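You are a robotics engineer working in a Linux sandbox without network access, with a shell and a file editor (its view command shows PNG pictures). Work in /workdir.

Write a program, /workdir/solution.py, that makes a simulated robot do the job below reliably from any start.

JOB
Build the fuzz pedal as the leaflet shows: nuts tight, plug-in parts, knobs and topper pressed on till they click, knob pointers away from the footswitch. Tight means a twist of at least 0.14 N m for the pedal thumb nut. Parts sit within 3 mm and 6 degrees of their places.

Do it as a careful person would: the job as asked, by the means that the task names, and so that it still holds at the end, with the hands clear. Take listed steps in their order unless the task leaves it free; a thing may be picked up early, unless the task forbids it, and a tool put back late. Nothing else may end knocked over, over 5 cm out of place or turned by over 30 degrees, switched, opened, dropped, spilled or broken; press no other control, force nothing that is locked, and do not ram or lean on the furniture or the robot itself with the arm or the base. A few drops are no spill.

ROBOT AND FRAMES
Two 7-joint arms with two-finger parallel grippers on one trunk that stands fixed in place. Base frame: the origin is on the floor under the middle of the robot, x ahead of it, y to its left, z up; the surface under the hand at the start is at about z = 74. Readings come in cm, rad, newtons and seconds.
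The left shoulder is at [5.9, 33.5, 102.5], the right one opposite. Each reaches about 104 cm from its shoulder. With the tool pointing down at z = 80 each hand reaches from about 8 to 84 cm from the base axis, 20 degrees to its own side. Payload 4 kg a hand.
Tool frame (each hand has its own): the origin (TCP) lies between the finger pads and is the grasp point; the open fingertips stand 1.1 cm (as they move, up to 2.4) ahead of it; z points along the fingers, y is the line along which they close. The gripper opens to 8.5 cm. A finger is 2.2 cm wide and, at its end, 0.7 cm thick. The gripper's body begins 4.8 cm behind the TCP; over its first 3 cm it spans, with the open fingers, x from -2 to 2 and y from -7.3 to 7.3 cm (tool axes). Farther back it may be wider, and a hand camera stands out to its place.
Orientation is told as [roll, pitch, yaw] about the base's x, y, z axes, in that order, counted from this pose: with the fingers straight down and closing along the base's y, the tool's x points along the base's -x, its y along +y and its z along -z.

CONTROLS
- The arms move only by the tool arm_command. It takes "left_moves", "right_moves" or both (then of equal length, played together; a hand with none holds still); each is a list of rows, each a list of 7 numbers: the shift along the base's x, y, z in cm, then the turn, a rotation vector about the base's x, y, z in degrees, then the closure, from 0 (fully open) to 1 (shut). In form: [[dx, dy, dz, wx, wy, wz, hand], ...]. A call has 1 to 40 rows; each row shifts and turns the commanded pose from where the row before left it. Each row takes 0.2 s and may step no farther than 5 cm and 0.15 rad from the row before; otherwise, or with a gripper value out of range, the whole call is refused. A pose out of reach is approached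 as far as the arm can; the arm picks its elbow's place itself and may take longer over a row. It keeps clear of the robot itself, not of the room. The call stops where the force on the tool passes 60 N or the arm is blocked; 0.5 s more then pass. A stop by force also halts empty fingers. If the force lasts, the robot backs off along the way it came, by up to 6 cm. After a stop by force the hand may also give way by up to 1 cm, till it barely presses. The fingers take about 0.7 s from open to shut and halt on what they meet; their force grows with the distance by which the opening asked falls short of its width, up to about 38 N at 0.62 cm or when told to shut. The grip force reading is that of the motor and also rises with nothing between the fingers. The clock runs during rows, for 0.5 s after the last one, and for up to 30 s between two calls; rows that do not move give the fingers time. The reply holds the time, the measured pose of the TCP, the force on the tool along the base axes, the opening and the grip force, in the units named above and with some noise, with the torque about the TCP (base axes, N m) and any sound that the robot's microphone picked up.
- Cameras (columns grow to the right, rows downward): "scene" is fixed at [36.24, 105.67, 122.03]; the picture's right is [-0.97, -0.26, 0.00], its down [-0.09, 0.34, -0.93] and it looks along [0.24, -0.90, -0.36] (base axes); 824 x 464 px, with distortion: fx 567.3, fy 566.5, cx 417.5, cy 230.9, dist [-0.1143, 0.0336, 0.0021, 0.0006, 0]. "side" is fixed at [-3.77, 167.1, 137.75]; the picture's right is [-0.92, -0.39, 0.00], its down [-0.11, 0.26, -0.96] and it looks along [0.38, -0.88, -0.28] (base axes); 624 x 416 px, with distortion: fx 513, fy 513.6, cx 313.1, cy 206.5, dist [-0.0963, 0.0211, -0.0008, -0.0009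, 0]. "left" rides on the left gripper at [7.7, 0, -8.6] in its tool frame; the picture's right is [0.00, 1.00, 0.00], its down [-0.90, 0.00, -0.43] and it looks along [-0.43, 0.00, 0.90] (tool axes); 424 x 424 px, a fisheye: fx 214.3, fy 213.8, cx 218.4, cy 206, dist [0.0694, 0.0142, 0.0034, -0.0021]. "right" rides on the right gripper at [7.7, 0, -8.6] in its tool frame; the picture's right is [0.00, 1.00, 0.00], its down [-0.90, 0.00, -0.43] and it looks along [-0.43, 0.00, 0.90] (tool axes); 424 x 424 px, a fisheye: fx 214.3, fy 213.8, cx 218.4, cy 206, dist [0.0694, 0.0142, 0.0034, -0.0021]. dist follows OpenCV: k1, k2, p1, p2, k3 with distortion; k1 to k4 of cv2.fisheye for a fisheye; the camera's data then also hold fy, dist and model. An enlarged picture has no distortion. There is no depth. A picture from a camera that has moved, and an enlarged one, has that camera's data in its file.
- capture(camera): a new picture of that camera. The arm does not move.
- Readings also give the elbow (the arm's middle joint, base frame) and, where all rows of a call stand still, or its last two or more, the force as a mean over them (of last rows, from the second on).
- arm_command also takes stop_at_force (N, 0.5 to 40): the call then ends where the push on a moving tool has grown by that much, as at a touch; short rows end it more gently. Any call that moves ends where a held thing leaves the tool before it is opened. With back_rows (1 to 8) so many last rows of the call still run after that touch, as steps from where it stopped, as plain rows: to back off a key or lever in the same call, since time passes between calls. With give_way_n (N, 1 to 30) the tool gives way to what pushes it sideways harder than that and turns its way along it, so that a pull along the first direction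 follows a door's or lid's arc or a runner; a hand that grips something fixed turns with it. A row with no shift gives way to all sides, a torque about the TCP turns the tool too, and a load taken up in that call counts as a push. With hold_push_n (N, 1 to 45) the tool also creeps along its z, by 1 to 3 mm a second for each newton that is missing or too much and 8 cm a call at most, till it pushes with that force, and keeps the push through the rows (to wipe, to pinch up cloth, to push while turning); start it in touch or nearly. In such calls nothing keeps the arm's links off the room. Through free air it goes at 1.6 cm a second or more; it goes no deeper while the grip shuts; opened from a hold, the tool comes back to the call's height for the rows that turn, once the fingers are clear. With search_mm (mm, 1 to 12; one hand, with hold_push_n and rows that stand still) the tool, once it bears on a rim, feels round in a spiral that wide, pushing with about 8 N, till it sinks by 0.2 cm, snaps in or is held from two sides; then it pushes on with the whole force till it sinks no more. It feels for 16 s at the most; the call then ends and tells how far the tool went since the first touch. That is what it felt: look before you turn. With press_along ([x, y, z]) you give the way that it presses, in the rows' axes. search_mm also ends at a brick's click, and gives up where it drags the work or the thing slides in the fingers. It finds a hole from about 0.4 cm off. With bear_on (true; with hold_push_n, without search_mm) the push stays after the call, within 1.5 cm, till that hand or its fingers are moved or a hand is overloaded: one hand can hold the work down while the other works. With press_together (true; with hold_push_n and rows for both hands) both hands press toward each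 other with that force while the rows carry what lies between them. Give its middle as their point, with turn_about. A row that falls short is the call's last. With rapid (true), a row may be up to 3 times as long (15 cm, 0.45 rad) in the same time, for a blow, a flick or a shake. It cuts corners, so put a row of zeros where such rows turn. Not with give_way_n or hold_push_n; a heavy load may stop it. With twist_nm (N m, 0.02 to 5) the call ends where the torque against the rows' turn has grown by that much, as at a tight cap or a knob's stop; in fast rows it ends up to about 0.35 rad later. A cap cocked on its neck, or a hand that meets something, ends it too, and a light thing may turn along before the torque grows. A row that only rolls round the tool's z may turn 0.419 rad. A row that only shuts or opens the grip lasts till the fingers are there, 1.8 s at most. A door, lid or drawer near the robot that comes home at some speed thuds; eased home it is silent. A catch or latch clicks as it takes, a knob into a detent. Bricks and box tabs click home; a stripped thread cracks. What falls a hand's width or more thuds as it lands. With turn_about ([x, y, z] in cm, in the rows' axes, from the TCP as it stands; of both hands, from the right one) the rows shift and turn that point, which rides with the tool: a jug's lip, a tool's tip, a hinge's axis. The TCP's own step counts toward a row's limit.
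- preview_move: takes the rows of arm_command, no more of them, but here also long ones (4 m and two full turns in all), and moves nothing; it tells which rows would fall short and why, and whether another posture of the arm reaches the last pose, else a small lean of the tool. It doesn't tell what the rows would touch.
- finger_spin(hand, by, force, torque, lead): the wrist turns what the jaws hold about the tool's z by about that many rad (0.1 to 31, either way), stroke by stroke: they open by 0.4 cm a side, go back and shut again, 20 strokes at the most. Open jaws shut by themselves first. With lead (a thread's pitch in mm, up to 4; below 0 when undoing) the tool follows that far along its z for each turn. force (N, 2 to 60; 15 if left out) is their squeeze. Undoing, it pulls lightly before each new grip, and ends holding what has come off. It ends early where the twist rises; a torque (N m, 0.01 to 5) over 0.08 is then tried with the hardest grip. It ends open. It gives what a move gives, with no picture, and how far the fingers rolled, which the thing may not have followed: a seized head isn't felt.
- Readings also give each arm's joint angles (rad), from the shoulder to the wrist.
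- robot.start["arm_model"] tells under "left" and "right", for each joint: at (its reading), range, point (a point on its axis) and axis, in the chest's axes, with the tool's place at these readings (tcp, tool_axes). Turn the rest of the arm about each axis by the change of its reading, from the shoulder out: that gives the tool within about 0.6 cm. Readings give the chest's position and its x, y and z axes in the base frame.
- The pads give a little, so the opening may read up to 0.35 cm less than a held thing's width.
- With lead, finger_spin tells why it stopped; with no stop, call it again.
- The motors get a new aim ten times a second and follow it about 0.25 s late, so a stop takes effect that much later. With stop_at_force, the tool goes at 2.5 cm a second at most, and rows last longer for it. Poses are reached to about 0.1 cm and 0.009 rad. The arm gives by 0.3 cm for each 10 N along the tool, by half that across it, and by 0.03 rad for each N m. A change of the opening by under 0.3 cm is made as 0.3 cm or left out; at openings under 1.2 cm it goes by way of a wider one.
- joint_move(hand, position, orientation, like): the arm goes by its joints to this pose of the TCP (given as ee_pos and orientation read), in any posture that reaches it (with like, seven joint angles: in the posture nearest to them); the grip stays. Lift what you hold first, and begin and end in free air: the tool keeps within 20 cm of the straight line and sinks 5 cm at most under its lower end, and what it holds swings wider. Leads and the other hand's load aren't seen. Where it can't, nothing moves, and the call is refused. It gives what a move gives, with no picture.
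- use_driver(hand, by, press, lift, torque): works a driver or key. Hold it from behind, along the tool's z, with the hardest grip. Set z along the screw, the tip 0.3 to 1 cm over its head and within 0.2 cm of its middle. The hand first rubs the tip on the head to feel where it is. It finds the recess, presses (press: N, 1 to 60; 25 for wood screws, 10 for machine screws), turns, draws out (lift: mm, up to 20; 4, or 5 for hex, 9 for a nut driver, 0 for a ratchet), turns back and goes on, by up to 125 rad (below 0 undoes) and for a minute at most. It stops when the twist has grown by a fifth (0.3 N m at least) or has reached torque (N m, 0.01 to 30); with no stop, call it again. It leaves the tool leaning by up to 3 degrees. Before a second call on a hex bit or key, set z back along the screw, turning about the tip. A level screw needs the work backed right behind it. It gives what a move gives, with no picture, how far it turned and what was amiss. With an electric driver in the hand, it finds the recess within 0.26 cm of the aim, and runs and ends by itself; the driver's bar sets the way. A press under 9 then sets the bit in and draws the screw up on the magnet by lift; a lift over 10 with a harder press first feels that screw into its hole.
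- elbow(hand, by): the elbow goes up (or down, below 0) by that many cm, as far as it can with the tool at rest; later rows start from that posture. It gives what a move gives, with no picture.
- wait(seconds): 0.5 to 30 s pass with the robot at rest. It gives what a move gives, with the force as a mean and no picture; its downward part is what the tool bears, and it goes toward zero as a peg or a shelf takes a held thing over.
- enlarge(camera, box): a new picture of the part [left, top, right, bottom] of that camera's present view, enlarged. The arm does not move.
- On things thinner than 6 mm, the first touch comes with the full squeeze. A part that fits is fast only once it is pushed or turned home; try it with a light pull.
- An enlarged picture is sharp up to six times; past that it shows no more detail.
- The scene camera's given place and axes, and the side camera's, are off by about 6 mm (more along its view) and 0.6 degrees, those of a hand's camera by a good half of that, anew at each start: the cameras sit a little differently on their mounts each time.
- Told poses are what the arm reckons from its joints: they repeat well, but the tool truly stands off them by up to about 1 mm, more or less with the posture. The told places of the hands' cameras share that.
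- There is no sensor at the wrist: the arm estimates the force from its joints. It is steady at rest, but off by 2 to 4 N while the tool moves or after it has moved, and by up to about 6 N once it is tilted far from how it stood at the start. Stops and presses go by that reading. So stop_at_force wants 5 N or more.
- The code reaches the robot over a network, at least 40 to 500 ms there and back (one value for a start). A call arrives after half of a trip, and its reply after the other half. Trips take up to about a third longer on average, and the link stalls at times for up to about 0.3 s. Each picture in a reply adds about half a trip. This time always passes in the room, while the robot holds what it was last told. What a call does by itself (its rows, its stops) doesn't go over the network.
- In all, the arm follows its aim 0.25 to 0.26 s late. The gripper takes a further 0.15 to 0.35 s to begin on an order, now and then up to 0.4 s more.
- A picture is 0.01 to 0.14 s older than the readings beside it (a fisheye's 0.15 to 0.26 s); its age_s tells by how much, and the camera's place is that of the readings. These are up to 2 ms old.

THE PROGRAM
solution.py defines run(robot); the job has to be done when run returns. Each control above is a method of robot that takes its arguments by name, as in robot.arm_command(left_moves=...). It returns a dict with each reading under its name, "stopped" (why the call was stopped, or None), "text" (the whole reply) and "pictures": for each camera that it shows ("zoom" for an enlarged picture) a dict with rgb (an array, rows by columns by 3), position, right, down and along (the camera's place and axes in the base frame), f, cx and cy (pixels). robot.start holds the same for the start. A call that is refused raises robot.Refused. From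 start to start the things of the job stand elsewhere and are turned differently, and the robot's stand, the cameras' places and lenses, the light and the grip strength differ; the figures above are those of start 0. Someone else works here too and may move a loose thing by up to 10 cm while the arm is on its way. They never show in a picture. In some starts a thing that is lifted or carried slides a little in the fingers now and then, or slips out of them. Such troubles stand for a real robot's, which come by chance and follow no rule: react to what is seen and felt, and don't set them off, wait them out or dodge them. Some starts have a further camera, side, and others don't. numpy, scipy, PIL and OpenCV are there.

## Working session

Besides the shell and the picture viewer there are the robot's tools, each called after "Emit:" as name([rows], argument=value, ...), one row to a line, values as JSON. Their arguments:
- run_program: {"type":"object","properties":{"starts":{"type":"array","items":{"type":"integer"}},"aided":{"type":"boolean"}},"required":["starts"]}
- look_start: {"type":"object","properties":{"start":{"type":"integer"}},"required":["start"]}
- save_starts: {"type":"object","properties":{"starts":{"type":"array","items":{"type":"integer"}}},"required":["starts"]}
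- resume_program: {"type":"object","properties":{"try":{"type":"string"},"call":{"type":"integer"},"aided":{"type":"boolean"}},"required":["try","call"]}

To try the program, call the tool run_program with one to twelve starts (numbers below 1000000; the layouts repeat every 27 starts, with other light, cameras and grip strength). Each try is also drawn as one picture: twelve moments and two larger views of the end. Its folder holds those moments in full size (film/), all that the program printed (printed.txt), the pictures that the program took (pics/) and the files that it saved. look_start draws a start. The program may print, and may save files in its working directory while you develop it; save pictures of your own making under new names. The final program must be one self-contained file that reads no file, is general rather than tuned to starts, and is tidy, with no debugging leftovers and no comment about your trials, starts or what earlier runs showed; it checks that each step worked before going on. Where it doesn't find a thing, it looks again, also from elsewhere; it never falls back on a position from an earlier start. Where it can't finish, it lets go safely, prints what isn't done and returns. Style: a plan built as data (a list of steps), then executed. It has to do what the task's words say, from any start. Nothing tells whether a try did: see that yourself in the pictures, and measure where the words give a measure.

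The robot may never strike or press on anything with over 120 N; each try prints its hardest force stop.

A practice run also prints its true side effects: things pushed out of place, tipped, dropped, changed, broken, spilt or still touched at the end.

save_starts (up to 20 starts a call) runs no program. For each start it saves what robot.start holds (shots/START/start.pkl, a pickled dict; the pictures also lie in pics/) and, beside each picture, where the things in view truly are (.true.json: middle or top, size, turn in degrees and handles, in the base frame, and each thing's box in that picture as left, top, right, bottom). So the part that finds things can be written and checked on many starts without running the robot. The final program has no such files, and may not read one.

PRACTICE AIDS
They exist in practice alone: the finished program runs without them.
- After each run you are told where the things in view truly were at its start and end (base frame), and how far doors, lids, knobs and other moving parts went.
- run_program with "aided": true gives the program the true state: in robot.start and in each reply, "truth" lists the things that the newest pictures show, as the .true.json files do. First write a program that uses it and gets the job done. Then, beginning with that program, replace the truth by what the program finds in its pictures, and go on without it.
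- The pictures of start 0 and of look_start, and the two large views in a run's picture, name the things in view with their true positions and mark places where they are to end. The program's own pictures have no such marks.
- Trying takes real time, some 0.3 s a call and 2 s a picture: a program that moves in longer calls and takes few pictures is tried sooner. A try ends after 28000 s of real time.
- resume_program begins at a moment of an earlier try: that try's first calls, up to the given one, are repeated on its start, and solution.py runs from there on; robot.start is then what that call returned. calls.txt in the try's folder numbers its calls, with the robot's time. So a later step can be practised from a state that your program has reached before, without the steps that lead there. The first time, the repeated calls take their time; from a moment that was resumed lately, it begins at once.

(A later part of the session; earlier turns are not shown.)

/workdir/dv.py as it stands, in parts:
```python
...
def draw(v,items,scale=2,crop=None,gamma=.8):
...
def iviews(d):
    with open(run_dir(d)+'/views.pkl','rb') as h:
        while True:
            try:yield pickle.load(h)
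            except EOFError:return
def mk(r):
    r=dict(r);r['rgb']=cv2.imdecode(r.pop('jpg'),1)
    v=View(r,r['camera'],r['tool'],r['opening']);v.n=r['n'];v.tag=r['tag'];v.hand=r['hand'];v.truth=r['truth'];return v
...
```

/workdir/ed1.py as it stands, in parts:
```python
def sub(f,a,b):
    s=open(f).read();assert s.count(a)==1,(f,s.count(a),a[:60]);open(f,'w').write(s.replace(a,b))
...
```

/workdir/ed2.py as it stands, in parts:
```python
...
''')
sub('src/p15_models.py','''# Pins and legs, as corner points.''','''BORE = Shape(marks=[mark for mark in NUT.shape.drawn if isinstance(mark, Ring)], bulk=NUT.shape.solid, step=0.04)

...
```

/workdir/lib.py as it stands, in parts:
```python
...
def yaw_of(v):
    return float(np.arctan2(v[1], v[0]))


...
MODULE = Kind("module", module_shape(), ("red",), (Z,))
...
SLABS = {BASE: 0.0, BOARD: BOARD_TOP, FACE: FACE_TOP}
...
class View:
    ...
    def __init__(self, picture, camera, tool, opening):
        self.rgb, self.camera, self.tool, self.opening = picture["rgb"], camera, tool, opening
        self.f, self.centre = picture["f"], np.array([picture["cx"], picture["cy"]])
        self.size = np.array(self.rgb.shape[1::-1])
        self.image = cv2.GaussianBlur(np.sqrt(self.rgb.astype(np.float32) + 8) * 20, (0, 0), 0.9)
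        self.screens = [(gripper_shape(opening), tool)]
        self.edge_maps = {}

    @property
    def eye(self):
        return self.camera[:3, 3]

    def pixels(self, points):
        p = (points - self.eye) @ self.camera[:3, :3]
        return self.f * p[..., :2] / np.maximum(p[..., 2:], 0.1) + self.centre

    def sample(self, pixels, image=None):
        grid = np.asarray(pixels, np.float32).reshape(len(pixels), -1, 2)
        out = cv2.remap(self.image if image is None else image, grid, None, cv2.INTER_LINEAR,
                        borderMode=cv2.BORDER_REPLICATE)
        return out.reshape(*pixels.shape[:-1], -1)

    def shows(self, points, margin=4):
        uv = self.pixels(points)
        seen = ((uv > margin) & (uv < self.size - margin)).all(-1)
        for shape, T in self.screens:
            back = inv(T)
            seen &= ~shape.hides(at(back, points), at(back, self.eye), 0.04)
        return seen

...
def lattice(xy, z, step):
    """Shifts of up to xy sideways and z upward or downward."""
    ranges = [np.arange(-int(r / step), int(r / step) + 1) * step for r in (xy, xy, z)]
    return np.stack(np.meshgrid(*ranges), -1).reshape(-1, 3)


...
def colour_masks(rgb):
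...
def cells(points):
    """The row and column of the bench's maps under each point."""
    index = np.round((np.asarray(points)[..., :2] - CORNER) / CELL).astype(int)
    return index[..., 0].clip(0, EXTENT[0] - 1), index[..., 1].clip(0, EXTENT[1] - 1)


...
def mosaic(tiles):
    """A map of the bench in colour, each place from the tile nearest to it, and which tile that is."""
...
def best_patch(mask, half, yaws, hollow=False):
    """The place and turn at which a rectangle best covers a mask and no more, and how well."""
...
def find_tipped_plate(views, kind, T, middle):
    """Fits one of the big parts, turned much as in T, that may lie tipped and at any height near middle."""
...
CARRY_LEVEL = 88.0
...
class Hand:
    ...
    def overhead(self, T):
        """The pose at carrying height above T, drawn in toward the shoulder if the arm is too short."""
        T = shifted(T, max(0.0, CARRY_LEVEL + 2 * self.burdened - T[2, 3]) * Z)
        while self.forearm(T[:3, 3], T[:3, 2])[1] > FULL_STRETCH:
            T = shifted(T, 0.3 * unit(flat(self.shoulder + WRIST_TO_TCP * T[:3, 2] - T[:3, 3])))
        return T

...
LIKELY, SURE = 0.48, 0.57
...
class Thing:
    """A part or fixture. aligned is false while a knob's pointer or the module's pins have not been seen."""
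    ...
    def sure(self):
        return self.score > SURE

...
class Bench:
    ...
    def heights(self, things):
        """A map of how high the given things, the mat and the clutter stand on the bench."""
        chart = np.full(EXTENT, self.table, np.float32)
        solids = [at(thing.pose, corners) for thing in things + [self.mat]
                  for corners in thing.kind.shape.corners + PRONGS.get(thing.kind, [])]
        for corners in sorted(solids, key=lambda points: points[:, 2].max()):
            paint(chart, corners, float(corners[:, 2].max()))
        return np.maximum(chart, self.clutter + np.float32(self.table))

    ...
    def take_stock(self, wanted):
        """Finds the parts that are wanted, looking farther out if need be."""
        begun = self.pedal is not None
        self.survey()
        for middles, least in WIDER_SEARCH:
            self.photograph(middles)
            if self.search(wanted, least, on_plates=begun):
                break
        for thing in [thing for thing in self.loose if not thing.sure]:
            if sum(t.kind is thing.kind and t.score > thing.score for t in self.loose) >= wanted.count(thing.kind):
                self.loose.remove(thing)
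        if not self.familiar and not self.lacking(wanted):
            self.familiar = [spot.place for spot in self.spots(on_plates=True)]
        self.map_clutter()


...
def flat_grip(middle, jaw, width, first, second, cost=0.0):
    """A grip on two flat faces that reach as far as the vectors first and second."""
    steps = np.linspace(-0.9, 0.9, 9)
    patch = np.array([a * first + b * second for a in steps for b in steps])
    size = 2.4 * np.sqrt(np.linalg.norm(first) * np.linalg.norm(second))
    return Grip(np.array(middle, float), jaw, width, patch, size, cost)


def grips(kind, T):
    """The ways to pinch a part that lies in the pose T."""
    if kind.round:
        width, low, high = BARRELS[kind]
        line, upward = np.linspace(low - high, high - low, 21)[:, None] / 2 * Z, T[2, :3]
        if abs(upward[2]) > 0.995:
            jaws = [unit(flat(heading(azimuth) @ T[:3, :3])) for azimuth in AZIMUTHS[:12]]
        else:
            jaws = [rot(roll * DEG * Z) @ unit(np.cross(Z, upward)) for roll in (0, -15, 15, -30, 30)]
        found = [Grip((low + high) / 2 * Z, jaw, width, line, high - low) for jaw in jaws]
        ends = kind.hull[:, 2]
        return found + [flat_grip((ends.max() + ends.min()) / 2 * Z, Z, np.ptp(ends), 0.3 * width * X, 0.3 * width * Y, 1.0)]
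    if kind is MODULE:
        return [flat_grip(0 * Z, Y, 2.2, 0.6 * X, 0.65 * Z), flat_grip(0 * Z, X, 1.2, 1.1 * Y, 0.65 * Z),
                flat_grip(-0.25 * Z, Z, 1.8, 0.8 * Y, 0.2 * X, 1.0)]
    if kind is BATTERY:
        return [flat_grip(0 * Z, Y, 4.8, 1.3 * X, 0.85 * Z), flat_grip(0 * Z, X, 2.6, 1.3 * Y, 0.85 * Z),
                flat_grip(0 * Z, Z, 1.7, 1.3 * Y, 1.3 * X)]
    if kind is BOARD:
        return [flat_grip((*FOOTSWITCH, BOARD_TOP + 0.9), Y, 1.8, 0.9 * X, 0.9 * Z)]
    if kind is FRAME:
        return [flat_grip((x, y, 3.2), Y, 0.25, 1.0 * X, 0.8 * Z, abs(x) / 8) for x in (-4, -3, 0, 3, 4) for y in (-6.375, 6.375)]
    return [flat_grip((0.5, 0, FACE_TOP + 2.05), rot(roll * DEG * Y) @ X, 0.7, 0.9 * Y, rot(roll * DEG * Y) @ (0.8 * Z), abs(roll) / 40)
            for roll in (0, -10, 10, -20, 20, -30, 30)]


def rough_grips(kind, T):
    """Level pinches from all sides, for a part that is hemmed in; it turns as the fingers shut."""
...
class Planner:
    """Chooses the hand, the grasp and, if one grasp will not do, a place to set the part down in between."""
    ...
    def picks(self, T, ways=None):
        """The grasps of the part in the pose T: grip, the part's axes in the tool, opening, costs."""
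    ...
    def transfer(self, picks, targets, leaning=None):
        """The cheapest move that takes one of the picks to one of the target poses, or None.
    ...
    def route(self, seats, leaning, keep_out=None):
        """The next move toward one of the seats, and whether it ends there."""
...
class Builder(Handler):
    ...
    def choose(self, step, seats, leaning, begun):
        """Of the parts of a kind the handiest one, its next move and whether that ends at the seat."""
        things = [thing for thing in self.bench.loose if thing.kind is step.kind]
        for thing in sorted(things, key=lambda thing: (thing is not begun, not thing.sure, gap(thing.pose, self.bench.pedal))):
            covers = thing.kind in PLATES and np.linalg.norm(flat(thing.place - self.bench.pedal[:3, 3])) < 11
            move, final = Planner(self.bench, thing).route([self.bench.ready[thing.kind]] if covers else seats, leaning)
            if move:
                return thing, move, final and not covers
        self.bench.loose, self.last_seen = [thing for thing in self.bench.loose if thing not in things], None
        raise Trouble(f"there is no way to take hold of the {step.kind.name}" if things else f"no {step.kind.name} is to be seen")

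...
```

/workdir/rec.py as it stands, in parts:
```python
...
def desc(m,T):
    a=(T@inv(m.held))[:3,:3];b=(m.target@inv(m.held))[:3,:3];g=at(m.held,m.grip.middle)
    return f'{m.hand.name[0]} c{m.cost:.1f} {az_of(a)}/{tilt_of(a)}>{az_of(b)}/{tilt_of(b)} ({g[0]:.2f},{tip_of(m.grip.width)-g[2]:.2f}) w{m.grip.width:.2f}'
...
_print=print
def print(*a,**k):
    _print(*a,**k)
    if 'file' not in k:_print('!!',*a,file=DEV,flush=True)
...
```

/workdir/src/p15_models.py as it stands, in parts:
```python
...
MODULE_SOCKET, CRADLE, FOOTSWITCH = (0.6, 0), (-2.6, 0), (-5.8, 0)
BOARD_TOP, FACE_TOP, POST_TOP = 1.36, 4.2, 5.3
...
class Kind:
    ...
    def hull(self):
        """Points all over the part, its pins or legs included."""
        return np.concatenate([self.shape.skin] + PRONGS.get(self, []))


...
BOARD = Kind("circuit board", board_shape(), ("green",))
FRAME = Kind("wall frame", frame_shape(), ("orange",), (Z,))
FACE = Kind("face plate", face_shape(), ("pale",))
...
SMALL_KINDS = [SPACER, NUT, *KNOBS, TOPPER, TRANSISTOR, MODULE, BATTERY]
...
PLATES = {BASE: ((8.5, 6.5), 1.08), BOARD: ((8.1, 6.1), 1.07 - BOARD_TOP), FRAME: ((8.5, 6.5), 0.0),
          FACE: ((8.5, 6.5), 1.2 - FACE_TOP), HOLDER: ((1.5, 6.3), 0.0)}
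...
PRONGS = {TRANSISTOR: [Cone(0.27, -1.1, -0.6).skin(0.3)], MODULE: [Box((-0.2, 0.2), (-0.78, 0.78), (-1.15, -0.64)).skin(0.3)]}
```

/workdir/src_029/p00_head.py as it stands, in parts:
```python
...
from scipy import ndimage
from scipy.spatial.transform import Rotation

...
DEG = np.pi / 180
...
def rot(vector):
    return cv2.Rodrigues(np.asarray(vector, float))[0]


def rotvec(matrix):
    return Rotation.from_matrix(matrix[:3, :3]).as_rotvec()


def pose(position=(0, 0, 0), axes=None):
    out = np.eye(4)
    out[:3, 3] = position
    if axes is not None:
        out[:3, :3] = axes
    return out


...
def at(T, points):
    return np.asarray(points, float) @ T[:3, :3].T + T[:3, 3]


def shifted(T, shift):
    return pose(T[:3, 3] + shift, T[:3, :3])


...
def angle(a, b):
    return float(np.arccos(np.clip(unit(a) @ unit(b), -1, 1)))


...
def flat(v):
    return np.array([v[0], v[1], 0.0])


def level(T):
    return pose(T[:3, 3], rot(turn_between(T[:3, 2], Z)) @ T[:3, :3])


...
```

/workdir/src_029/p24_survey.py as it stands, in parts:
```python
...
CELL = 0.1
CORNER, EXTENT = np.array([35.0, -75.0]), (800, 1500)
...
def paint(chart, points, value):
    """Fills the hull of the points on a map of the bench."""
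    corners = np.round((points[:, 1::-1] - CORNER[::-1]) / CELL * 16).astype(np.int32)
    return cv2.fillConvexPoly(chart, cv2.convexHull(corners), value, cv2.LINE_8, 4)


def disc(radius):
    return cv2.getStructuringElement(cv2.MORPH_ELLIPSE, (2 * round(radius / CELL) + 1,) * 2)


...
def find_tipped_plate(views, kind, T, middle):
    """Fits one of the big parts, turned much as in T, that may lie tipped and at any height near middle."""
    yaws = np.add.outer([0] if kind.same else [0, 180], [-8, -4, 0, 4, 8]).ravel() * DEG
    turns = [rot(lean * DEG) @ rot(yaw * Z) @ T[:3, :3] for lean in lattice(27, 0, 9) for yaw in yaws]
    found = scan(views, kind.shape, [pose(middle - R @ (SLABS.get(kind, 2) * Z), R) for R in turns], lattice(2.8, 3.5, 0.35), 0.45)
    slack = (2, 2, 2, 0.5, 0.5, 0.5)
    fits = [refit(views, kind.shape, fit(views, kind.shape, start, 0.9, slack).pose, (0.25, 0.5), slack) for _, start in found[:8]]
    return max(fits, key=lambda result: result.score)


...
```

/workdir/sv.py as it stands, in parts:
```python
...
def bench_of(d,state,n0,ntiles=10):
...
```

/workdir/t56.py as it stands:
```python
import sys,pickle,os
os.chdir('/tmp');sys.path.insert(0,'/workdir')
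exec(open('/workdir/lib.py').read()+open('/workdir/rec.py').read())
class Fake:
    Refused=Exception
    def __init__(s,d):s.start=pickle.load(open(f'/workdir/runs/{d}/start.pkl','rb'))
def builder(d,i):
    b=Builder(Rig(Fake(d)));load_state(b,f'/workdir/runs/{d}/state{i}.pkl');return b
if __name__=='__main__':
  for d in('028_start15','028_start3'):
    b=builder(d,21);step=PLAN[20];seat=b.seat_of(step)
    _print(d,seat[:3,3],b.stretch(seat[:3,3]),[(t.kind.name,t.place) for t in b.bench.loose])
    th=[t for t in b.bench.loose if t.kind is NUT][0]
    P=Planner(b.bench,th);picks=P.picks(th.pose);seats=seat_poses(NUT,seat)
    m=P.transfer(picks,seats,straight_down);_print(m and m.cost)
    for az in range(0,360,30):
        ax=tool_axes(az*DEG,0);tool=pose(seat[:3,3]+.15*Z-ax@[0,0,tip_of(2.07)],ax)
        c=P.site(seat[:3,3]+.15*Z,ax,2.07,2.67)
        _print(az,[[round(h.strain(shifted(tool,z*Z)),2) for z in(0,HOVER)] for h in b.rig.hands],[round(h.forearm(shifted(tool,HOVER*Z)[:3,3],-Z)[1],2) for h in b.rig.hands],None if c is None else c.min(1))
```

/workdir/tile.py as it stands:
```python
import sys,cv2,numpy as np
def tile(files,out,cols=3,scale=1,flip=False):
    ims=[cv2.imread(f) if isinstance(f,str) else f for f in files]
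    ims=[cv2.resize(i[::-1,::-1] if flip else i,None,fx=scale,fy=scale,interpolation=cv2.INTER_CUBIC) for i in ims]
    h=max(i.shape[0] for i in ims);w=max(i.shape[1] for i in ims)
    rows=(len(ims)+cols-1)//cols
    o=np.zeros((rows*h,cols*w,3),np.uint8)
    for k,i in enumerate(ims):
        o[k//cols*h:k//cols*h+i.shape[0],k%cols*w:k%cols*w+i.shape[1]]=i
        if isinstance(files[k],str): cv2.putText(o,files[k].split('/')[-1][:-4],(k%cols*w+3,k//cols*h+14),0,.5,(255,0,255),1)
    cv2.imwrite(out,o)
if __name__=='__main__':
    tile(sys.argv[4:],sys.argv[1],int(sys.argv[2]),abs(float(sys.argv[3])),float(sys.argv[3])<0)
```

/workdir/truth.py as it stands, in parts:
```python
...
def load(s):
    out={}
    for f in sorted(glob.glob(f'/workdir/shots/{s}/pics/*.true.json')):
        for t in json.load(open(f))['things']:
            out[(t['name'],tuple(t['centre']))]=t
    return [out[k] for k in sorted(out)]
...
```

View /workdir/pics/a.png

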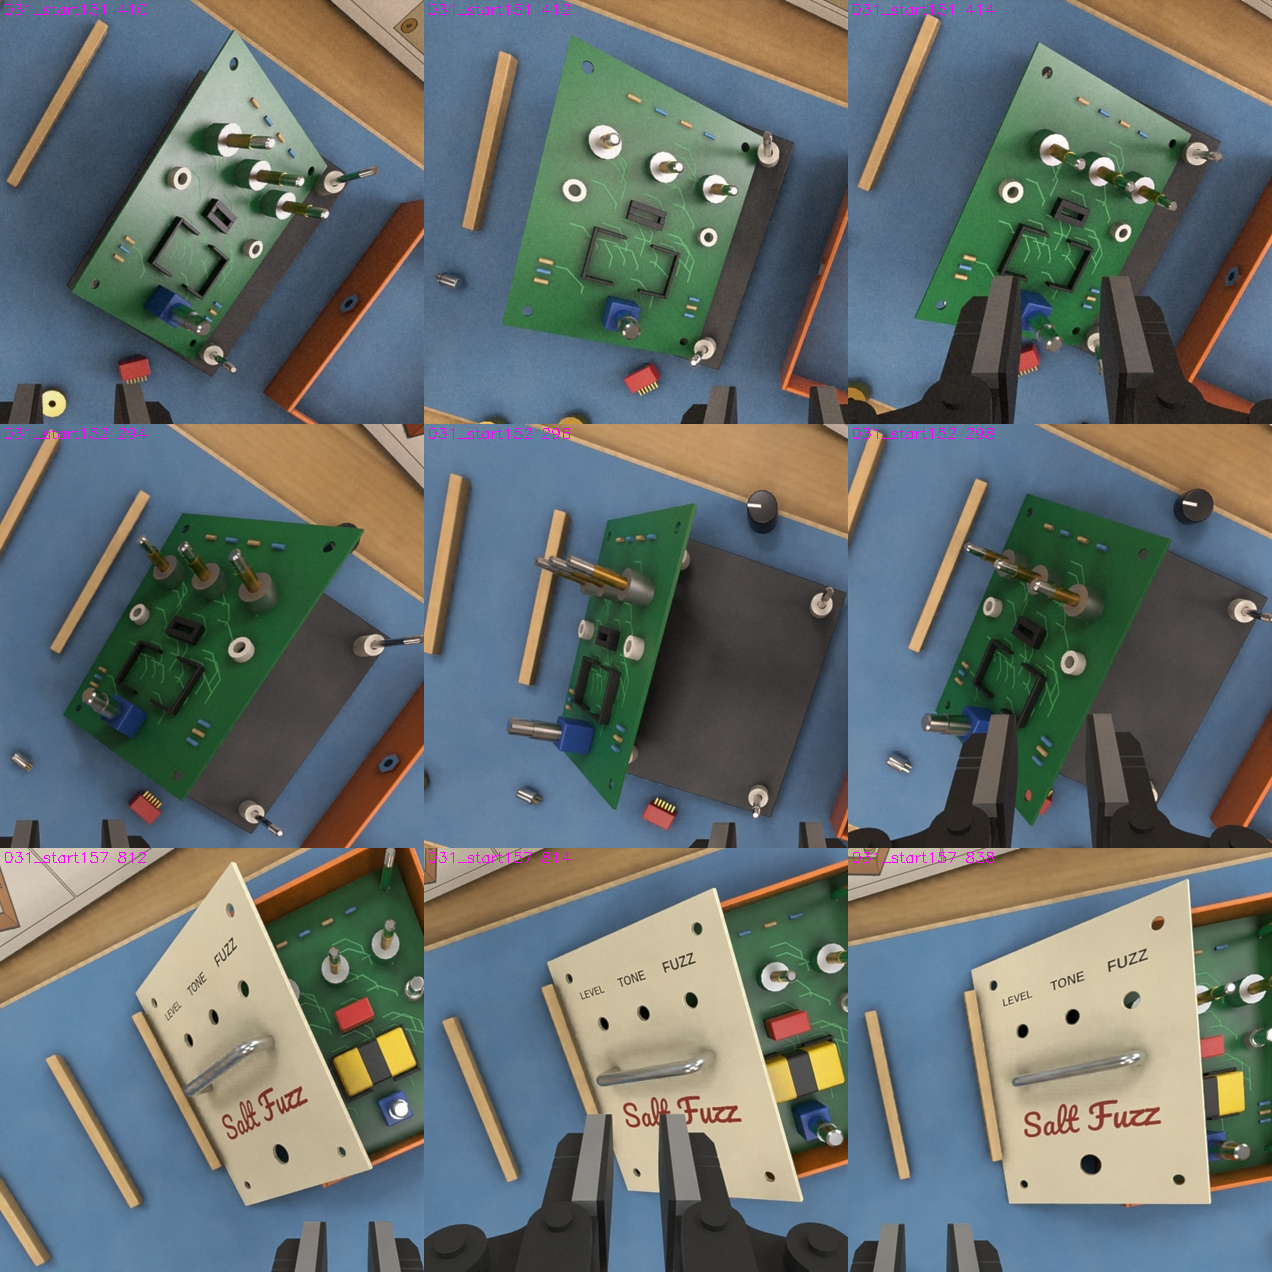

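```bash
cd /workdir && cp -r src src_031 && cat ed1.py && cat > ed3.py <<'EOF'
from ed1 import *
S='src/p24_survey.py';HD='src/p00_head.py';M='src/p15_models.py'
sub(HD,"from scipy.spatial.transform import Rotation","from scipy.spatial import ConvexHull\nfrom scipy.spatial.transform import Rotation")
sub(S,'''def disc(radius):''','''def roof(chart, points):
    """Raises a map of heights to the sloping top of the points' hull."""
    under = np.nonzero(paint(np.zeros(EXTENT, np.uint8), points, 1))
    planes = np.array([plane / plane[2] for plane in ConvexHull(points).equations if plane[2] > 0.05])
    tops = -(np.transpose(under) * CELL + CORNER) @ planes[:, :2].T - planes[:, 3]
    chart[under] = np.maximum(chart[under], tops.min(1))


def disc(radius):''')
sub(S,'''    turns = [rot(lean * DEG) @ rot(yaw * Z) @ T[:3, :3] for lean in lattice(27, 0, 9) for yaw in yaws]
''','''    leans = [lean * DEG for lean in lattice(56, 0, 8) if np.linalg.norm(lean) < 60]
    turns = [rot(lean) @ rot(yaw * Z) @ T[:3, :3] for lean in leans for yaw in yaws]
''')
sub(B,'''    @property
    def place(self):
        return self.pose[:3, 3]

''','''    @property
    def place(self):
        return self.pose[:3, 3]

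    @property
    def solids(self):
        return [at(self.pose, corners) for corners in self.kind.shape.corners + PRONGS.get(self.kind, [])]

    @property
    def tipped(self):
        """Whether it is a big thing that does not lie level."""
        return self.kind not in SMALL_KINDS and angle(self.pose[:3, 2], Z) > 6 * DEG

''')
sub(B,'''        solids = [at(thing.pose, corners) for thing in things + [self.mat]
                  for corners in thing.kind.shape.corners + PRONGS.get(thing.kind, [])]
        for corners in sorted(solids, key=lambda points: points[:, 2].max()):
            paint(chart, corners, float(corners[:, 2].max()))
''','''        solids = [solid for thing in things + [self.mat] if not thing.tipped for solid in thing.solids]
        for solid in sorted(solids, key=lambda points: points[:, 2].max()):
            paint(chart, solid, float(solid[:, 2].max()))
        for solid in (solid for thing in things if thing.tipped for solid in thing.solids):
            roof(chart, solid)
''')
sub(B,'''                self.loose.remove(thing)
        if not self.familiar''','''                self.loose.remove(thing)
        for thing in self.loose:
            thing.score = max(thing.score, SURE)
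        if not self.familiar''')
sub(B,"return self.score > SURE","return self.score >= SURE")
sub(G,'''    if kind is BOARD:
        return [flat_grip((*FOOTSWITCH, BOARD_TOP + 0.9), Y, 1.8, 0.9 * X, 0.9 * Z)]
    if kind is FRAME:
        return [flat_grip((x, y, 3.2), Y, 0.25, 1.0 * X, 0.8 * Z, abs(x) / 8) for x in (-4, -3, 0, 3, 4) for y in (-6.375, 6.375)]
''','''    tipped = Thing(kind, T).tipped
    if kind is BOARD:
        sides = [(Y, X)] + [(X, Y)] * tipped
        return [flat_grip((*FOOTSWITCH, BOARD_TOP + 0.9), jaw, 1.8, 0.9 * across, 0.9 * Z) for jaw, across in sides]
    if kind is FRAME:
        ends = [flat_grip((x, y, 3.2), X, 0.25, 1.0 * Y, 0.8 * Z, 1.0) for x in (-8.375, 8.375) for y in (-2, 0, 2)]
        return [flat_grip((x, y, 3.2), Y, 0.25, 1.0 * X, 0.8 * Z, abs(x) / 8)
                for x in (-4, -3, 0, 3, 4) for y in (-6.375, 6.375)] + ends * tipped
''')
sub(U,'''            covers = thing.kind in PLATES and np.linalg.norm(flat(thing.place - self.bench.pedal[:3, 3])) < 11
            move, final = Planner(self.bench, thing).route([self.bench.ready[thing.kind]] if covers else seats, leaning)
            if move:
                return thing, move, final and not covers
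''','''            fallen = thing.tipped or thing.kind in PLATES and np.linalg.norm(flat(thing.place - self.bench.pedal[:3, 3])) < 11
            move, final = Planner(self.bench, thing).route([self.bench.ready[thing.kind]] if fallen else seats, leaning)
            if move:
                return thing, move, final and not fallen
''')
sub(H,'''        T = shifted(T, max(0.0, CARRY_LEVEL + 2 * self.burdened - T[2, 3]) * Z)
''','''        T = shifted(T, max(0.0, CARRY_LEVEL + 2 * self.burdened - T[2, 3]) * Z)
        if self.burdened:
            T = shifted(T, max(0.0, CARRY_LEVEL - 4.5 - at(T @ self.load.held, self.load.kind.hull)[:, 2].min()) * Z)
''')
EOF
python3 ed3.py && python3 build.py && cat > t61.py <<'EOF'
from t56 import *
from t56 import _print
import time
for d,s,s0 in (('031_start151','S386',2),('031_start154','S370',2),('031_start157','S814',2)):
    ready=builder(d,s0).bench.ready
    b=builder(d,s);be=b.bench;be.ready=ready
    _print(d,'pedal',be.pedal[:3,3].round(2),[(t.kind.name,t.place.round(1),(rotvec(t.pose)/DEG).round(0)) for t in be.loose if t.kind in PLATES])
    kind=BOARD if d[-1]!='7' else FACE
    for th in [t for t in be.loose if t.kind is kind]:
        t=time.time();P=Planner(be,th);picks=P.picks(th.pose);_print(len(picks),[round(p[3].min(),1) for p in picks][:10])
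        m=P.transfer(picks,[be.ready[kind]]);_print('ready',be.ready[kind][:3,3],m and (desc(m,th.pose),m.grip.jaw),time.time()-t)
EOF
python3 t61.py
```

```text
def sub(f,a,b):
    s=open(f).read();assert s.count(a)==1,(f,s.count(a),a[:60]);open(f,'w').write(s.replace(a,b))
H,B,R,G,D,U='src/p30_hands.py','src/p40_bench.py','src/p22_recognise.py','src/p50_grasps.py','src/p60_handler.py','src/p70_builder.py'
031_start151 pedal [72.41 -2.32 76.25] [('circuit board', array([72.3, -0.8, 78.2]), array([30., -0.,  0.])), ('wall frame', array([ 73.5, -19.8,  75.1]), array([0., 0., 0.])), ('face plate', array([74. , 30.6, 72. ]), array([ 0., -1.,  0.]))]
88 [np.float64(1.0), np.float64(1.0), np.float64(1.1), np.float64(1.1), np.float64(1.1), np.float64(1.1), np.float64(1.2), np.float64(1.2), np.float64(1.2), np.float64(1.2)]
ready [73.985 14.561 74.82 ] ('l c1.6 -90/5>-90/35 (-0.60,0.45) w1.80', array([1., 0., 0.])) 0.43524885177612305
031_start154 pedal [69.51 -2.36 75.85] [('circuit board', array([69.5, -0.9, 78.1]), array([30., -0.,  0.])), ('wall frame', array([ 73.6, -20.2,  74.9]), array([-0.,  0., -0.])), ('face plate', array([74.1, 30.5, 72.1]), array([ 0., -1.,  0.]))]
88 [np.float64(1.0), np.float64(1.0), np.float64(1.0), np.float64(1.0), np.float64(1.1), np.float64(1.1), np.float64(1.1), np.float64(1.2), np.float64(1.2), np.float64(1.3)]
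ready [74.06  14.527 74.966] ('l c1.3 -90/0>-90/29 (-0.60,0.45) w1.80', array([1., 0., 0.])) 0.3605005741119385
031_start157 pedal [72.55  2.39 76.08] [('face plate', array([73. ,  8.6, 76.2]), array([-33.,  -0.,   0.]))]
286 [np.float64(0.2), np.float64(0.2), np.float64(0.2), np.float64(0.2), np.float64(0.3), np.float64(0.3), np.float64(0.3), np.float64(0.3), np.float64(0.3), np.float64(0.3)]
ready [74.029 35.462 72.189] ('l c0.2 -90/25>-90/-8 (0.00,1.05) w0.70', array([1., 0., 0.])) 0.897984504699707
```

```bash
cd /workdir && cat > t63.py <<'EOF'
from dv import *
from sv import bench_of
import time
ims=[]
for d,n,kind,st in (('031_start151',386,BOARD,'S386'),('031_start152',270,BOARD,'S270'),('031_start157',814,FACE,'S814'),('031_start157',842,FACE,'S842')):
    D='runs/'+d
    R=[r for r in iviews(D) if n-32<r['n']<=n]
    n0=[r['n'] for r in R if r['tag']=='photograph'][-10]
    B=bench_of(D,st,n0)
    V=[mk(r) for r in R if r['tag']=='find_big'][-3:]
    masks=colour_masks(mosaic(B.tiles)[0]);about=paint(np.zeros(EXTENT,np.uint8),at(B.mat.pose,lattice(1,0,1)*[19,50,0]),1)>0
    cover,T=best_patch(masks[kind.colours[0]]&about,PLATES[kind][0],np.arange(-90,90,5)*DEG,kind is FRAME)
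    T=shifted(T,(B.mat.place[2]+PLATES[kind][1])*Z);middle=np.array([*T[:2,3],B.mat.place[2]+2])
    t=time.time();r=find_tipped_plate(V,kind,T,middle)
    print(d,n,'cover %.2f'%cover,T[:3,3],'yaw',yaw_of(T[:3,0])/DEG,'score %.2f'%r.score,at(r.pose,SLABS[kind]*Z),(rotvec(r.pose)/DEG).round(1),'%.1fs'%(time.time()-t))
    ims+=[draw(v,[(kind.shape,r.pose)],1) for v in V]
tile(ims,'pics/a.png',3,1)
EOF
python3 t63.py
```

```text
031_start151 386 cover 0.53 [72.35  -1.25  74.807] yaw 5.0 score 0.83 [72.345 -1.429 79.374] [29.7 -0.1  0.2] 59.6s
031_start152 270 cover 0.62 [73.15  -2.45  74.803] yaw 5.0 score 0.80 [72.474 -0.786 79.835] [-49.6  -0.3   0.1] 60.8s
031_start157 814 cover 0.61 [73.55  11.95  72.088] yaw 10.0 score 0.76 [72.934 10.49  79.307] [-38.2  -0.1   0. ] 25.5s
031_start157 842 cover 0.61 [73.55  11.95  72.088] yaw 10.0 score 0.77 [72.947 10.494 79.315] [-38.2  -0.2   0. ] 25.4s
```

```bash
cd /workdir && grep -n "DROP\|^!!\|^== \|STOCK" runs/031_start155/dev.txt | tail -42; tail -30 runs/031_start155/printed.txt
```

```text
530:== step 8 straighten the module
539:== step 9 press the transistor
588:== step 10 straighten the transistor
600:== step 11 press the transistor
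672:== step 12 straighten the transistor
684:== step 13 tuck in the battery
715:DROP battery at [ 63.621 -13.482  87.11 ] row 7 of 11
716:!! Trying to tuck in the battery: the right hand was stopped on its way: let fall for practice.
739:STOCK call 807 lacking []
775:== step 14 make room
777:== step 15 lay the wall frame
802:== step 16 lay the face plate
827:== step 22 press the topper
871:== step 23 straighten the topper
880:== step 24 press the black knob
921:== step 25 straighten the black knob
931:== step 26 press the teal knob
974:== step 27 straighten the teal knob
984:== step 28 press the red knob
995:DROP red knob at [59.665 -6.338 87.834] row 12 of 23
996:!! Trying to press the red knob: the right hand was stopped on its way: let fall for practice.
1142:STOCK call 1237 lacking ['red knob']
1144:!! Trying to press the red knob: no red knob is to be seen.
1276:STOCK call 1436 lacking ['red knob']
1278:!! Trying to press the red knob: no red knob is to be seen.
1279:!! Trying to press the red knob: no red knob is to be seen.
1280:!! Trying to press the red knob: no red knob is to be seen.
1281:!! Trying to press the red knob: no red knob is to be seen.
1282:!! Trying to press the red knob: no red knob is to be seen.
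1283:!! Trying to press the red knob: no red knob is to be seen.
1286:!! FAILED 28 press the red knob
1287:== step 29 straighten the red knob
1294:!! Trying to straighten the red knob: the red knob is not to be made out in its seat.
1301:!! Trying to straighten the red knob: the red knob is not to be made out in its seat.
1308:!! Trying to straighten the red knob: the red knob is not to be made out in its seat.
1315:!! Trying to straighten the red knob: the red knob is not to be made out in its seat.
1322:!! Trying to straighten the red knob: the red knob is not to be made out in its seat.
1329:!! Trying to straighten the red knob: the red knob is not to be made out in its seat.
1336:!! Trying to straighten the red knob: the red knob is not to be made out in its seat.
1343:!! Trying to straighten the red knob: the red knob is not to be made out in its seat.
1346:!! FAILED 29 straighten the red knob
1347:!! built
dropped on purpose: module
Trying to press the module: the right hand was stopped on its way: let fall for practice.
Trying to press the module: there is no way to take hold of the module.
Trying to press the module: there is no way to take hold of the module.
Trying to press the module: there is no way to take hold of the module.
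Trying to press the module: there is no way to take hold of the module.
Trying to press the module: there is no way to take hold of the module.
FAILED 7 press the module
dropped on purpose: battery
Trying to tuck in the battery: the right hand was stopped on its way: let fall for practice.
dropped on purpose: red knob
Trying to press the red knob: the right hand was stopped on its way: let fall for practice.
Trying to press the red knob: no red knob is to be seen.
Trying to press the red knob: no red knob is to be seen.
Trying to press the red knob: no red knob is to be seen.
Trying to press the red knob: no red knob is to be seen.
Trying to press the red knob: no red knob is to be seen.
Trying to press the red knob: no red knob is to be seen.
Trying to press the red knob: no red knob is to be seen.
FAILED 28 press the red knob
Trying to straighten the red knob: the red knob is not to be made out in its seat.
Trying to straighten the red knob: the red knob is not to be made out in its seat.
Trying to straighten the red knob: the red knob is not to be made out in its seat.
Trying to straighten the red knob: the red knob is not to be made out in its seat.
Trying to straighten the red knob: the red knob is not to be made out in its seat.
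Trying to straighten the red knob: the red knob is not to be made out in its seat.
Trying to straighten the red knob: the red knob is not to be made out in its seat.
Trying to straighten the red knob: the red knob is not to be made out in its seat.
FAILED 29 straighten the red knob
built
```

View /workdir/runs/031_start155/film.png

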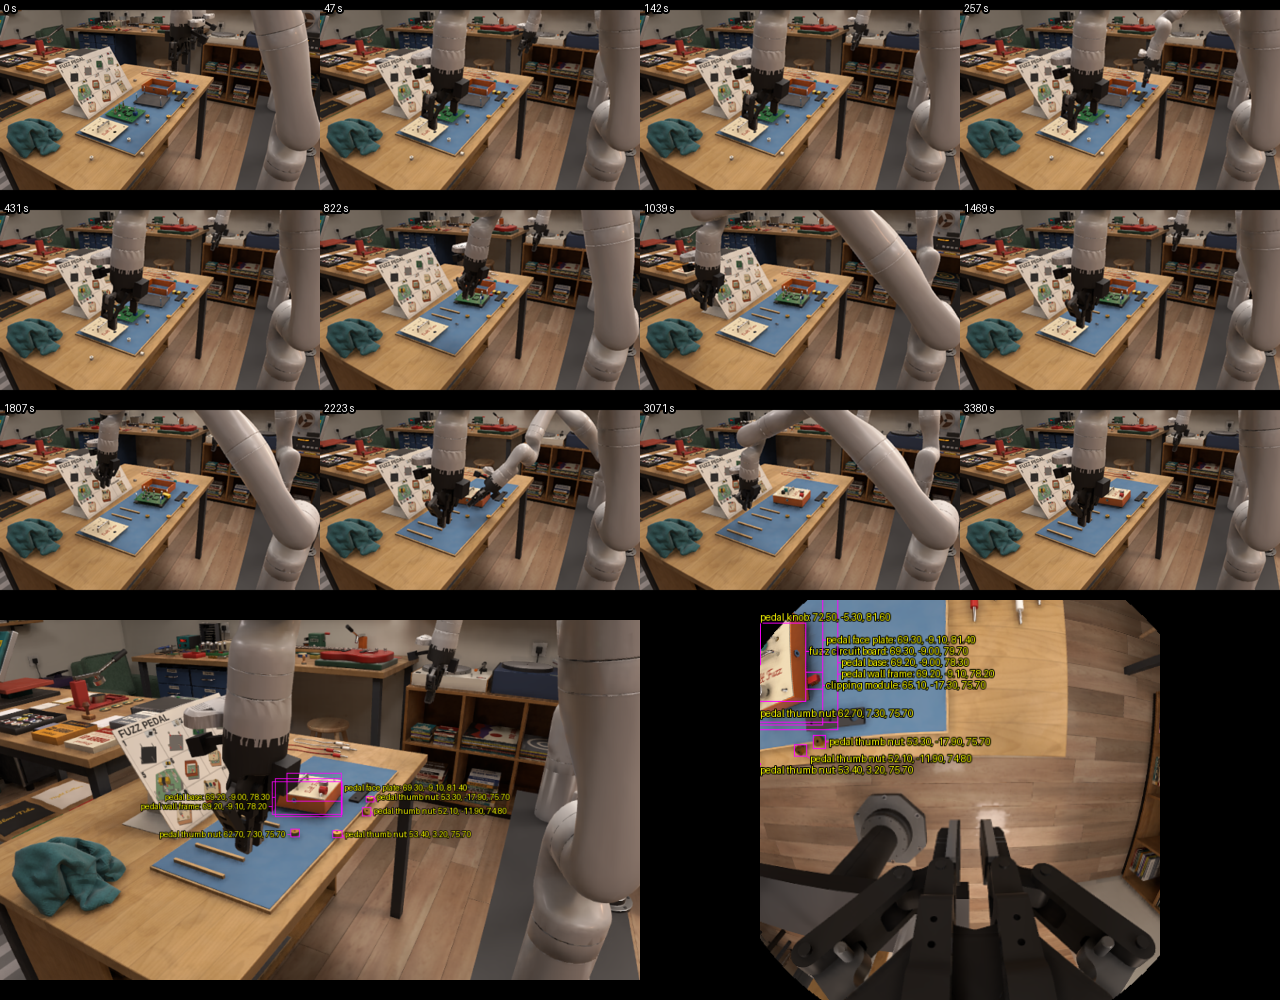

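```bash
cd /workdir && sed -n 984,1003p runs/031_start155/dev.txt | cut -c1-220; grep -n "STOCK" runs/031_start155/dev.txt; cat t60.py; grep -h "DROP\|thud" runs/031_*/dev.txt | cut -c1-100 | awk '/DROP/{print $2,$3,$4,$5,$6,$7,$8}' | head -60
```

```text
== step 28 press the red knob
PICK red knob [ 62.519 -45.591  75.079] t90 r c3.1 -77/-35>14/55 (-0.15,0.30) w2.12 -> [59.    23.5   76.149] t0
  1011 t2209 cross_to<travel r [ 62.75 -46.87  80.68] F [-1.2 -1.8  0.4] w 2.99  
  1013 t2211 confirm<pick_up r [ 62.79 -46.88  86.71] F [ 0.1 -1.4  0.2] w 2.99  
  1014 fit confirm red knob 0.67 n250 d [-0.016  0.075 -0.125] r [ 0.   0.  -1.1] at [ 62.503 -45.516  74.954]
  1015 t2214 steady<take_hold r [ 62.76 -46.85  78.79] F [-1.6 -1.7  0.9] w 2.99  
  1016 t2216 descend<<genexpr> r [ 62.77 -46.85  76.56] F [-0.9 -1.5 -0.2] w 2.99  
  1017 t2217 set_opening<take_hold r [ 62.75 -46.83  76.6 ] F [-1.4 -1.2  0. ] w 2.02  
  1018 t2218 pick_up<_rpick r [ 62.76 -46.84  79.08] F [ 0.  -1.6 -0.5] w 2.02  
  1019 t2223 cross_to<travel r [58.56  8.33 84.89] F [-0.6 -0.3  2.1] w 4.0  
  1020 t2225 cross_to<travel r [58.5   8.39 84.91] F [-0.3 -0.1  1.8] w 0.0  
DROP red knob at [59.665 -6.338 87.834] row 12 of 23
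!! Trying to press the red knob: the right hand was stopped on its way: let fall for practice.
  1021 t2226 set_opening<let_go r [58.5   8.39 84.91] F [-0.4  0.   1.9] w 1.3  
  1022 t2228 let_go<free_hands r [58.63  7.64 87.26] F [-0.3  0.9  1.9] w 1.3  
  1023 t2232 cross_to<travel r [ 45.76 -45.41 100.49] F [-0.1  0.3  1. ] w 1.3  
  1024 t2233 unwind<travel r [ 45.76 -45.42 100.45] F [-0.4  0.5  0.8] w 1.3  
  1025 t2234 unwind<travel r [ 45.77 -45.42 100.45] F [-0.4  0.5  0.9] w 1.3  
  1026 t2245 unwind<travel r [ 45.82 -45.42 100.44] F [-0.7  0.1  0.9] w 1.3  
  1027 t2246 cross_to<travel r [ 45.78 -45.55 100.56] F [-1.2  0.5  0.6] w 1.3  
128:STOCK call 185 lacking ['face plate']
252:STOCK call 296 lacking []
369:STOCK call 403 lacking []
388:STOCK call 431 lacking []
443:STOCK call 495 lacking []
462:STOCK call 523 lacking []
486:STOCK call 559 lacking []
505:STOCK call 587 lacking []
524:STOCK call 615 lacking []
739:STOCK call 807 lacking []
1142:STOCK call 1237 lacking ['red knob']
1276:STOCK call 1436 lacking ['red knob']
from t56 import *
from t56 import _print
import time
rng=np.random.default_rng(int(sys.argv[1]))
def trial(b,kind,sampler,N):
    bench=b.bench;bench.loose=[t for t in bench.loose if t.kind in PLATES]
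    chart=bench.heights(bench.things);fails=[];rough=0;n=0
    while n<N:
        xy=sampler();up=[Z,-Z,X,X][rng.integers(4)]
        if kind is TRANSISTOR:up=X
        axes=rot(rng.uniform(0,6.28)*Z)@rot(turn_between(up,Z))
        z=bench.support(np.array([*xy,0]));T=pose([*xy,z-(kind.shape.skin@axes.T)[:,2].min()],axes)
        under=chart[cells(at(T,kind.hull))]
        if under.max()>z+.15 or under.min()<z-.15:continue
        n+=1;th=Thing(kind,T);P=Planner(bench,th)
        if P.picks(T):continue
        if P.picks(T,rough_grips(kind,T)):rough+=1;continue
        fails.append((at(inv(bench.pedal),T[:3,3])[:2].round(1).tolist(),round(angle(T[:3,2],Z)/DEG),round(yaw_of(T[:3,2])/DEG)))
    _print(kind.name,'rough',rough,'fails',len(fails),'of',N,fails[:8],flush=True)
def ring(b,lo,hi):
    def f():
        while 1:
            p=rng.uniform(-1,1,2)*[8.5+hi,6.5+hi]
            if lo<max(abs(p)-[8.5,6.5])<hi:return at(b.bench.pedal,[*p,0])[:2]
    return f
if sys.argv[1]=='0':
  b=builder('029_start112',22);_print('closed, around')
  for k in(NUT,RED_KNOB,TOPPER):trial(b,k,ring(b,0,3.5),25)
  _print('closed, on face')
  for k in(NUT,RED_KNOB,TOPPER):trial(b,k,ring(b,-9,0),25)
else:
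  b=builder('029_start112',7);_print('open, around')
  for k in(TRANSISTOR,MODULE,BATTERY):trial(b,k,ring(b,0,3.5),25)
  _print('open, on board')
  for k in(TRANSISTOR,MODULE,BATTERY):trial(b,k,ring(b,-9,0),25)
  b=builder('029_start112',2);_print('in frame')
  F=[t for t in b.bench.loose if t.kind is FRAME][0]
  for k in(SPACER,TRANSISTOR,MODULE,BATTERY):trial(b,k,lambda:at(F.pose,[*(rng.uniform(-1,1,2)*[8,6]),0])[:2],25)
spacer at [59.073 21.474 83.285] row 3
wall frame at [ 69.917 -24.145 90.
face plate at [73.277 7.378 90. ]
topper at [66.553 -5.372 86.792] row 8
teal knob at [ 56.865 -33.53 81.188]
spacer at [61.956 8.118 83.655] row 12
circuit board at [66.1 -7.519 90. ]
module at [65.16 -2.354 86.928] row 21
battery at [ 60.321 -29.599 84.344] row
wall frame at [ 69.484 -26.373 90.
black knob at [ 74.799 -19.568 86.989]
circuit board at [67.958 22.039 90. ]
transistor at [62.479 22.521 81.09 ] row
transistor at [51.567 1.939 80.7 ] row
black knob at [ 82.825 -16.118 81.107]
red knob at [ 57.663 -29.098 81.367]
spacer at [66.374 13.103 85.477] row 3
spacer at [64.714 1.452 86.247] row 12
circuit board at [66.377 0.007 90. ]
circuit board at [66.855 -0.378 90. ]
spacer at [64.134 4.55 86.242] row 8
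circuit board at [67.858 14.474 90. ]
wall frame at [ 70.008 -26.37 90.
spacer at [61.023 -5.861 86.175] row 15
circuit board at [64.133 0.076 90. ]
spacer at [66.218 33.673 81.026] row 3
circuit board at [63.03 -9.738 90. ]
module at [ 63.428 -17.965 86.453] row
battery at [ 63.621 -13.482 87.11 ]
red knob at [59.665 -6.338 87.834] row
spacer at [57.403 42.965 80.682] row 1
circuit board at [67.468 14.703 90. ]
module at [68.005 3.676 86.63 ] row
face plate at [73.094 9.926 90. ]
spacer at [60.22 29.066 81.101] row 6
circuit board at [66.543 -2.38 90. ]
module at [62.327 10.659 80.77 ] row
face plate at [73.301 9.656 90. ]
battery at [ 62.08 -12.352 86.666] row
wall frame at [ 70.058 -26.436 90.
face plate at [74.179 28.439 90. ]
topper at [ 74.61 -11.237 87.724] row
spacer at [58.366 25.348 80.75 ] row
battery at [ 61.593 -16.022 86.097] row
topper at [ 86.202 -32.505 83.033] row
```

```bash
cd /workdir && sed -n 370,390p runs/031_start155/dev.txt | cut -c1-200 | grep -v "cross_to"; cat > t64.py <<'EOF'
from t56 import *
from t56 import _print
b=builder('031_start155','S431');be=b.bench
_print(be.pedal[:3,3],[(t.kind.name,t.place.round(1)) for t in be.loose])
th=[t for t in be.loose if t.kind is MODULE][0];_print(th.pose)
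P=Planner(be,th);_print(len(P.picks(th.pose)),len(P.picks(th.pose,rough_grips(MODULE,th.pose))))
r,c=cells(th.place);w=P.chart[r-120:r+120,c-120:c+120][::-1,::-1]
im=cv2.applyColorMap(np.clip((w-74)*30,0,255).astype(np.uint8),cv2.COLORMAP_TURBO)
for p in at(th.pose,MODULE.hull):
    a,bb=cells(p);im[119-(a-r),119-(bb-c)]=255
cv2.imwrite('/workdir/pics/a.png',cv2.resize(im,None,fx=3,fy=3,interpolation=0))
EOF
python3 t64.py
```

```text
STATE S403 call 403 real 1571 cpu 193
!! Trying to press the module: there is no way to take hold of the module.
  427 rec [ 62.6 -20.1] module 0.82 t89; transistor 0.53 t85; 17.0s
STOCK call 431 lacking []
STATE S431 call 431 real 1690 cpu 223
PICK module [ 62.866 -19.809  75.689] t90 r c5.8 -53/0>60/0 (0.90,0.15) w2.20 -> [ 60.    -33.5    75.839] t90
[69.255 -9.096 76.272] [('red knob', array([ 62.5, -45.6,  75.1])), ('thumb nut', array([62.7,  7.3, 75.7])), ('thumb nut', array([ 52. , -11.8,  74.8])), ('thumb nut', array([53.4,  3.1, 75.7])), ('teal knob', array([ 69.3, -40.5,  76. ])), ('battery', array([ 60.9, -23.7,  75.9])), ('thumb nut', array([ 53.3, -17.8,  75.7])), ('black knob', array([ 76.7, -34.8,  76. ])), ('transistor', array([63.6, 15.1, 75.6])), ('transistor', array([ 52.3, -29.7,  74.6])), ('topper', array([ 96.9, -33.1,  74.6])), ('wall frame', array([ 73.5, -24.8,  75.1])), ('face plate', array([74.1, 25.4, 72. ])), ('module', array([ 62.9, -19.8,  75.7]))]
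[[ -0.     -0.802  -0.598  62.866]
 [  0.     -0.598   0.802 -19.809]
 [ -1.      0.      0.     75.689]
 [  0.      0.      0.      1.   ]]
2 0
```

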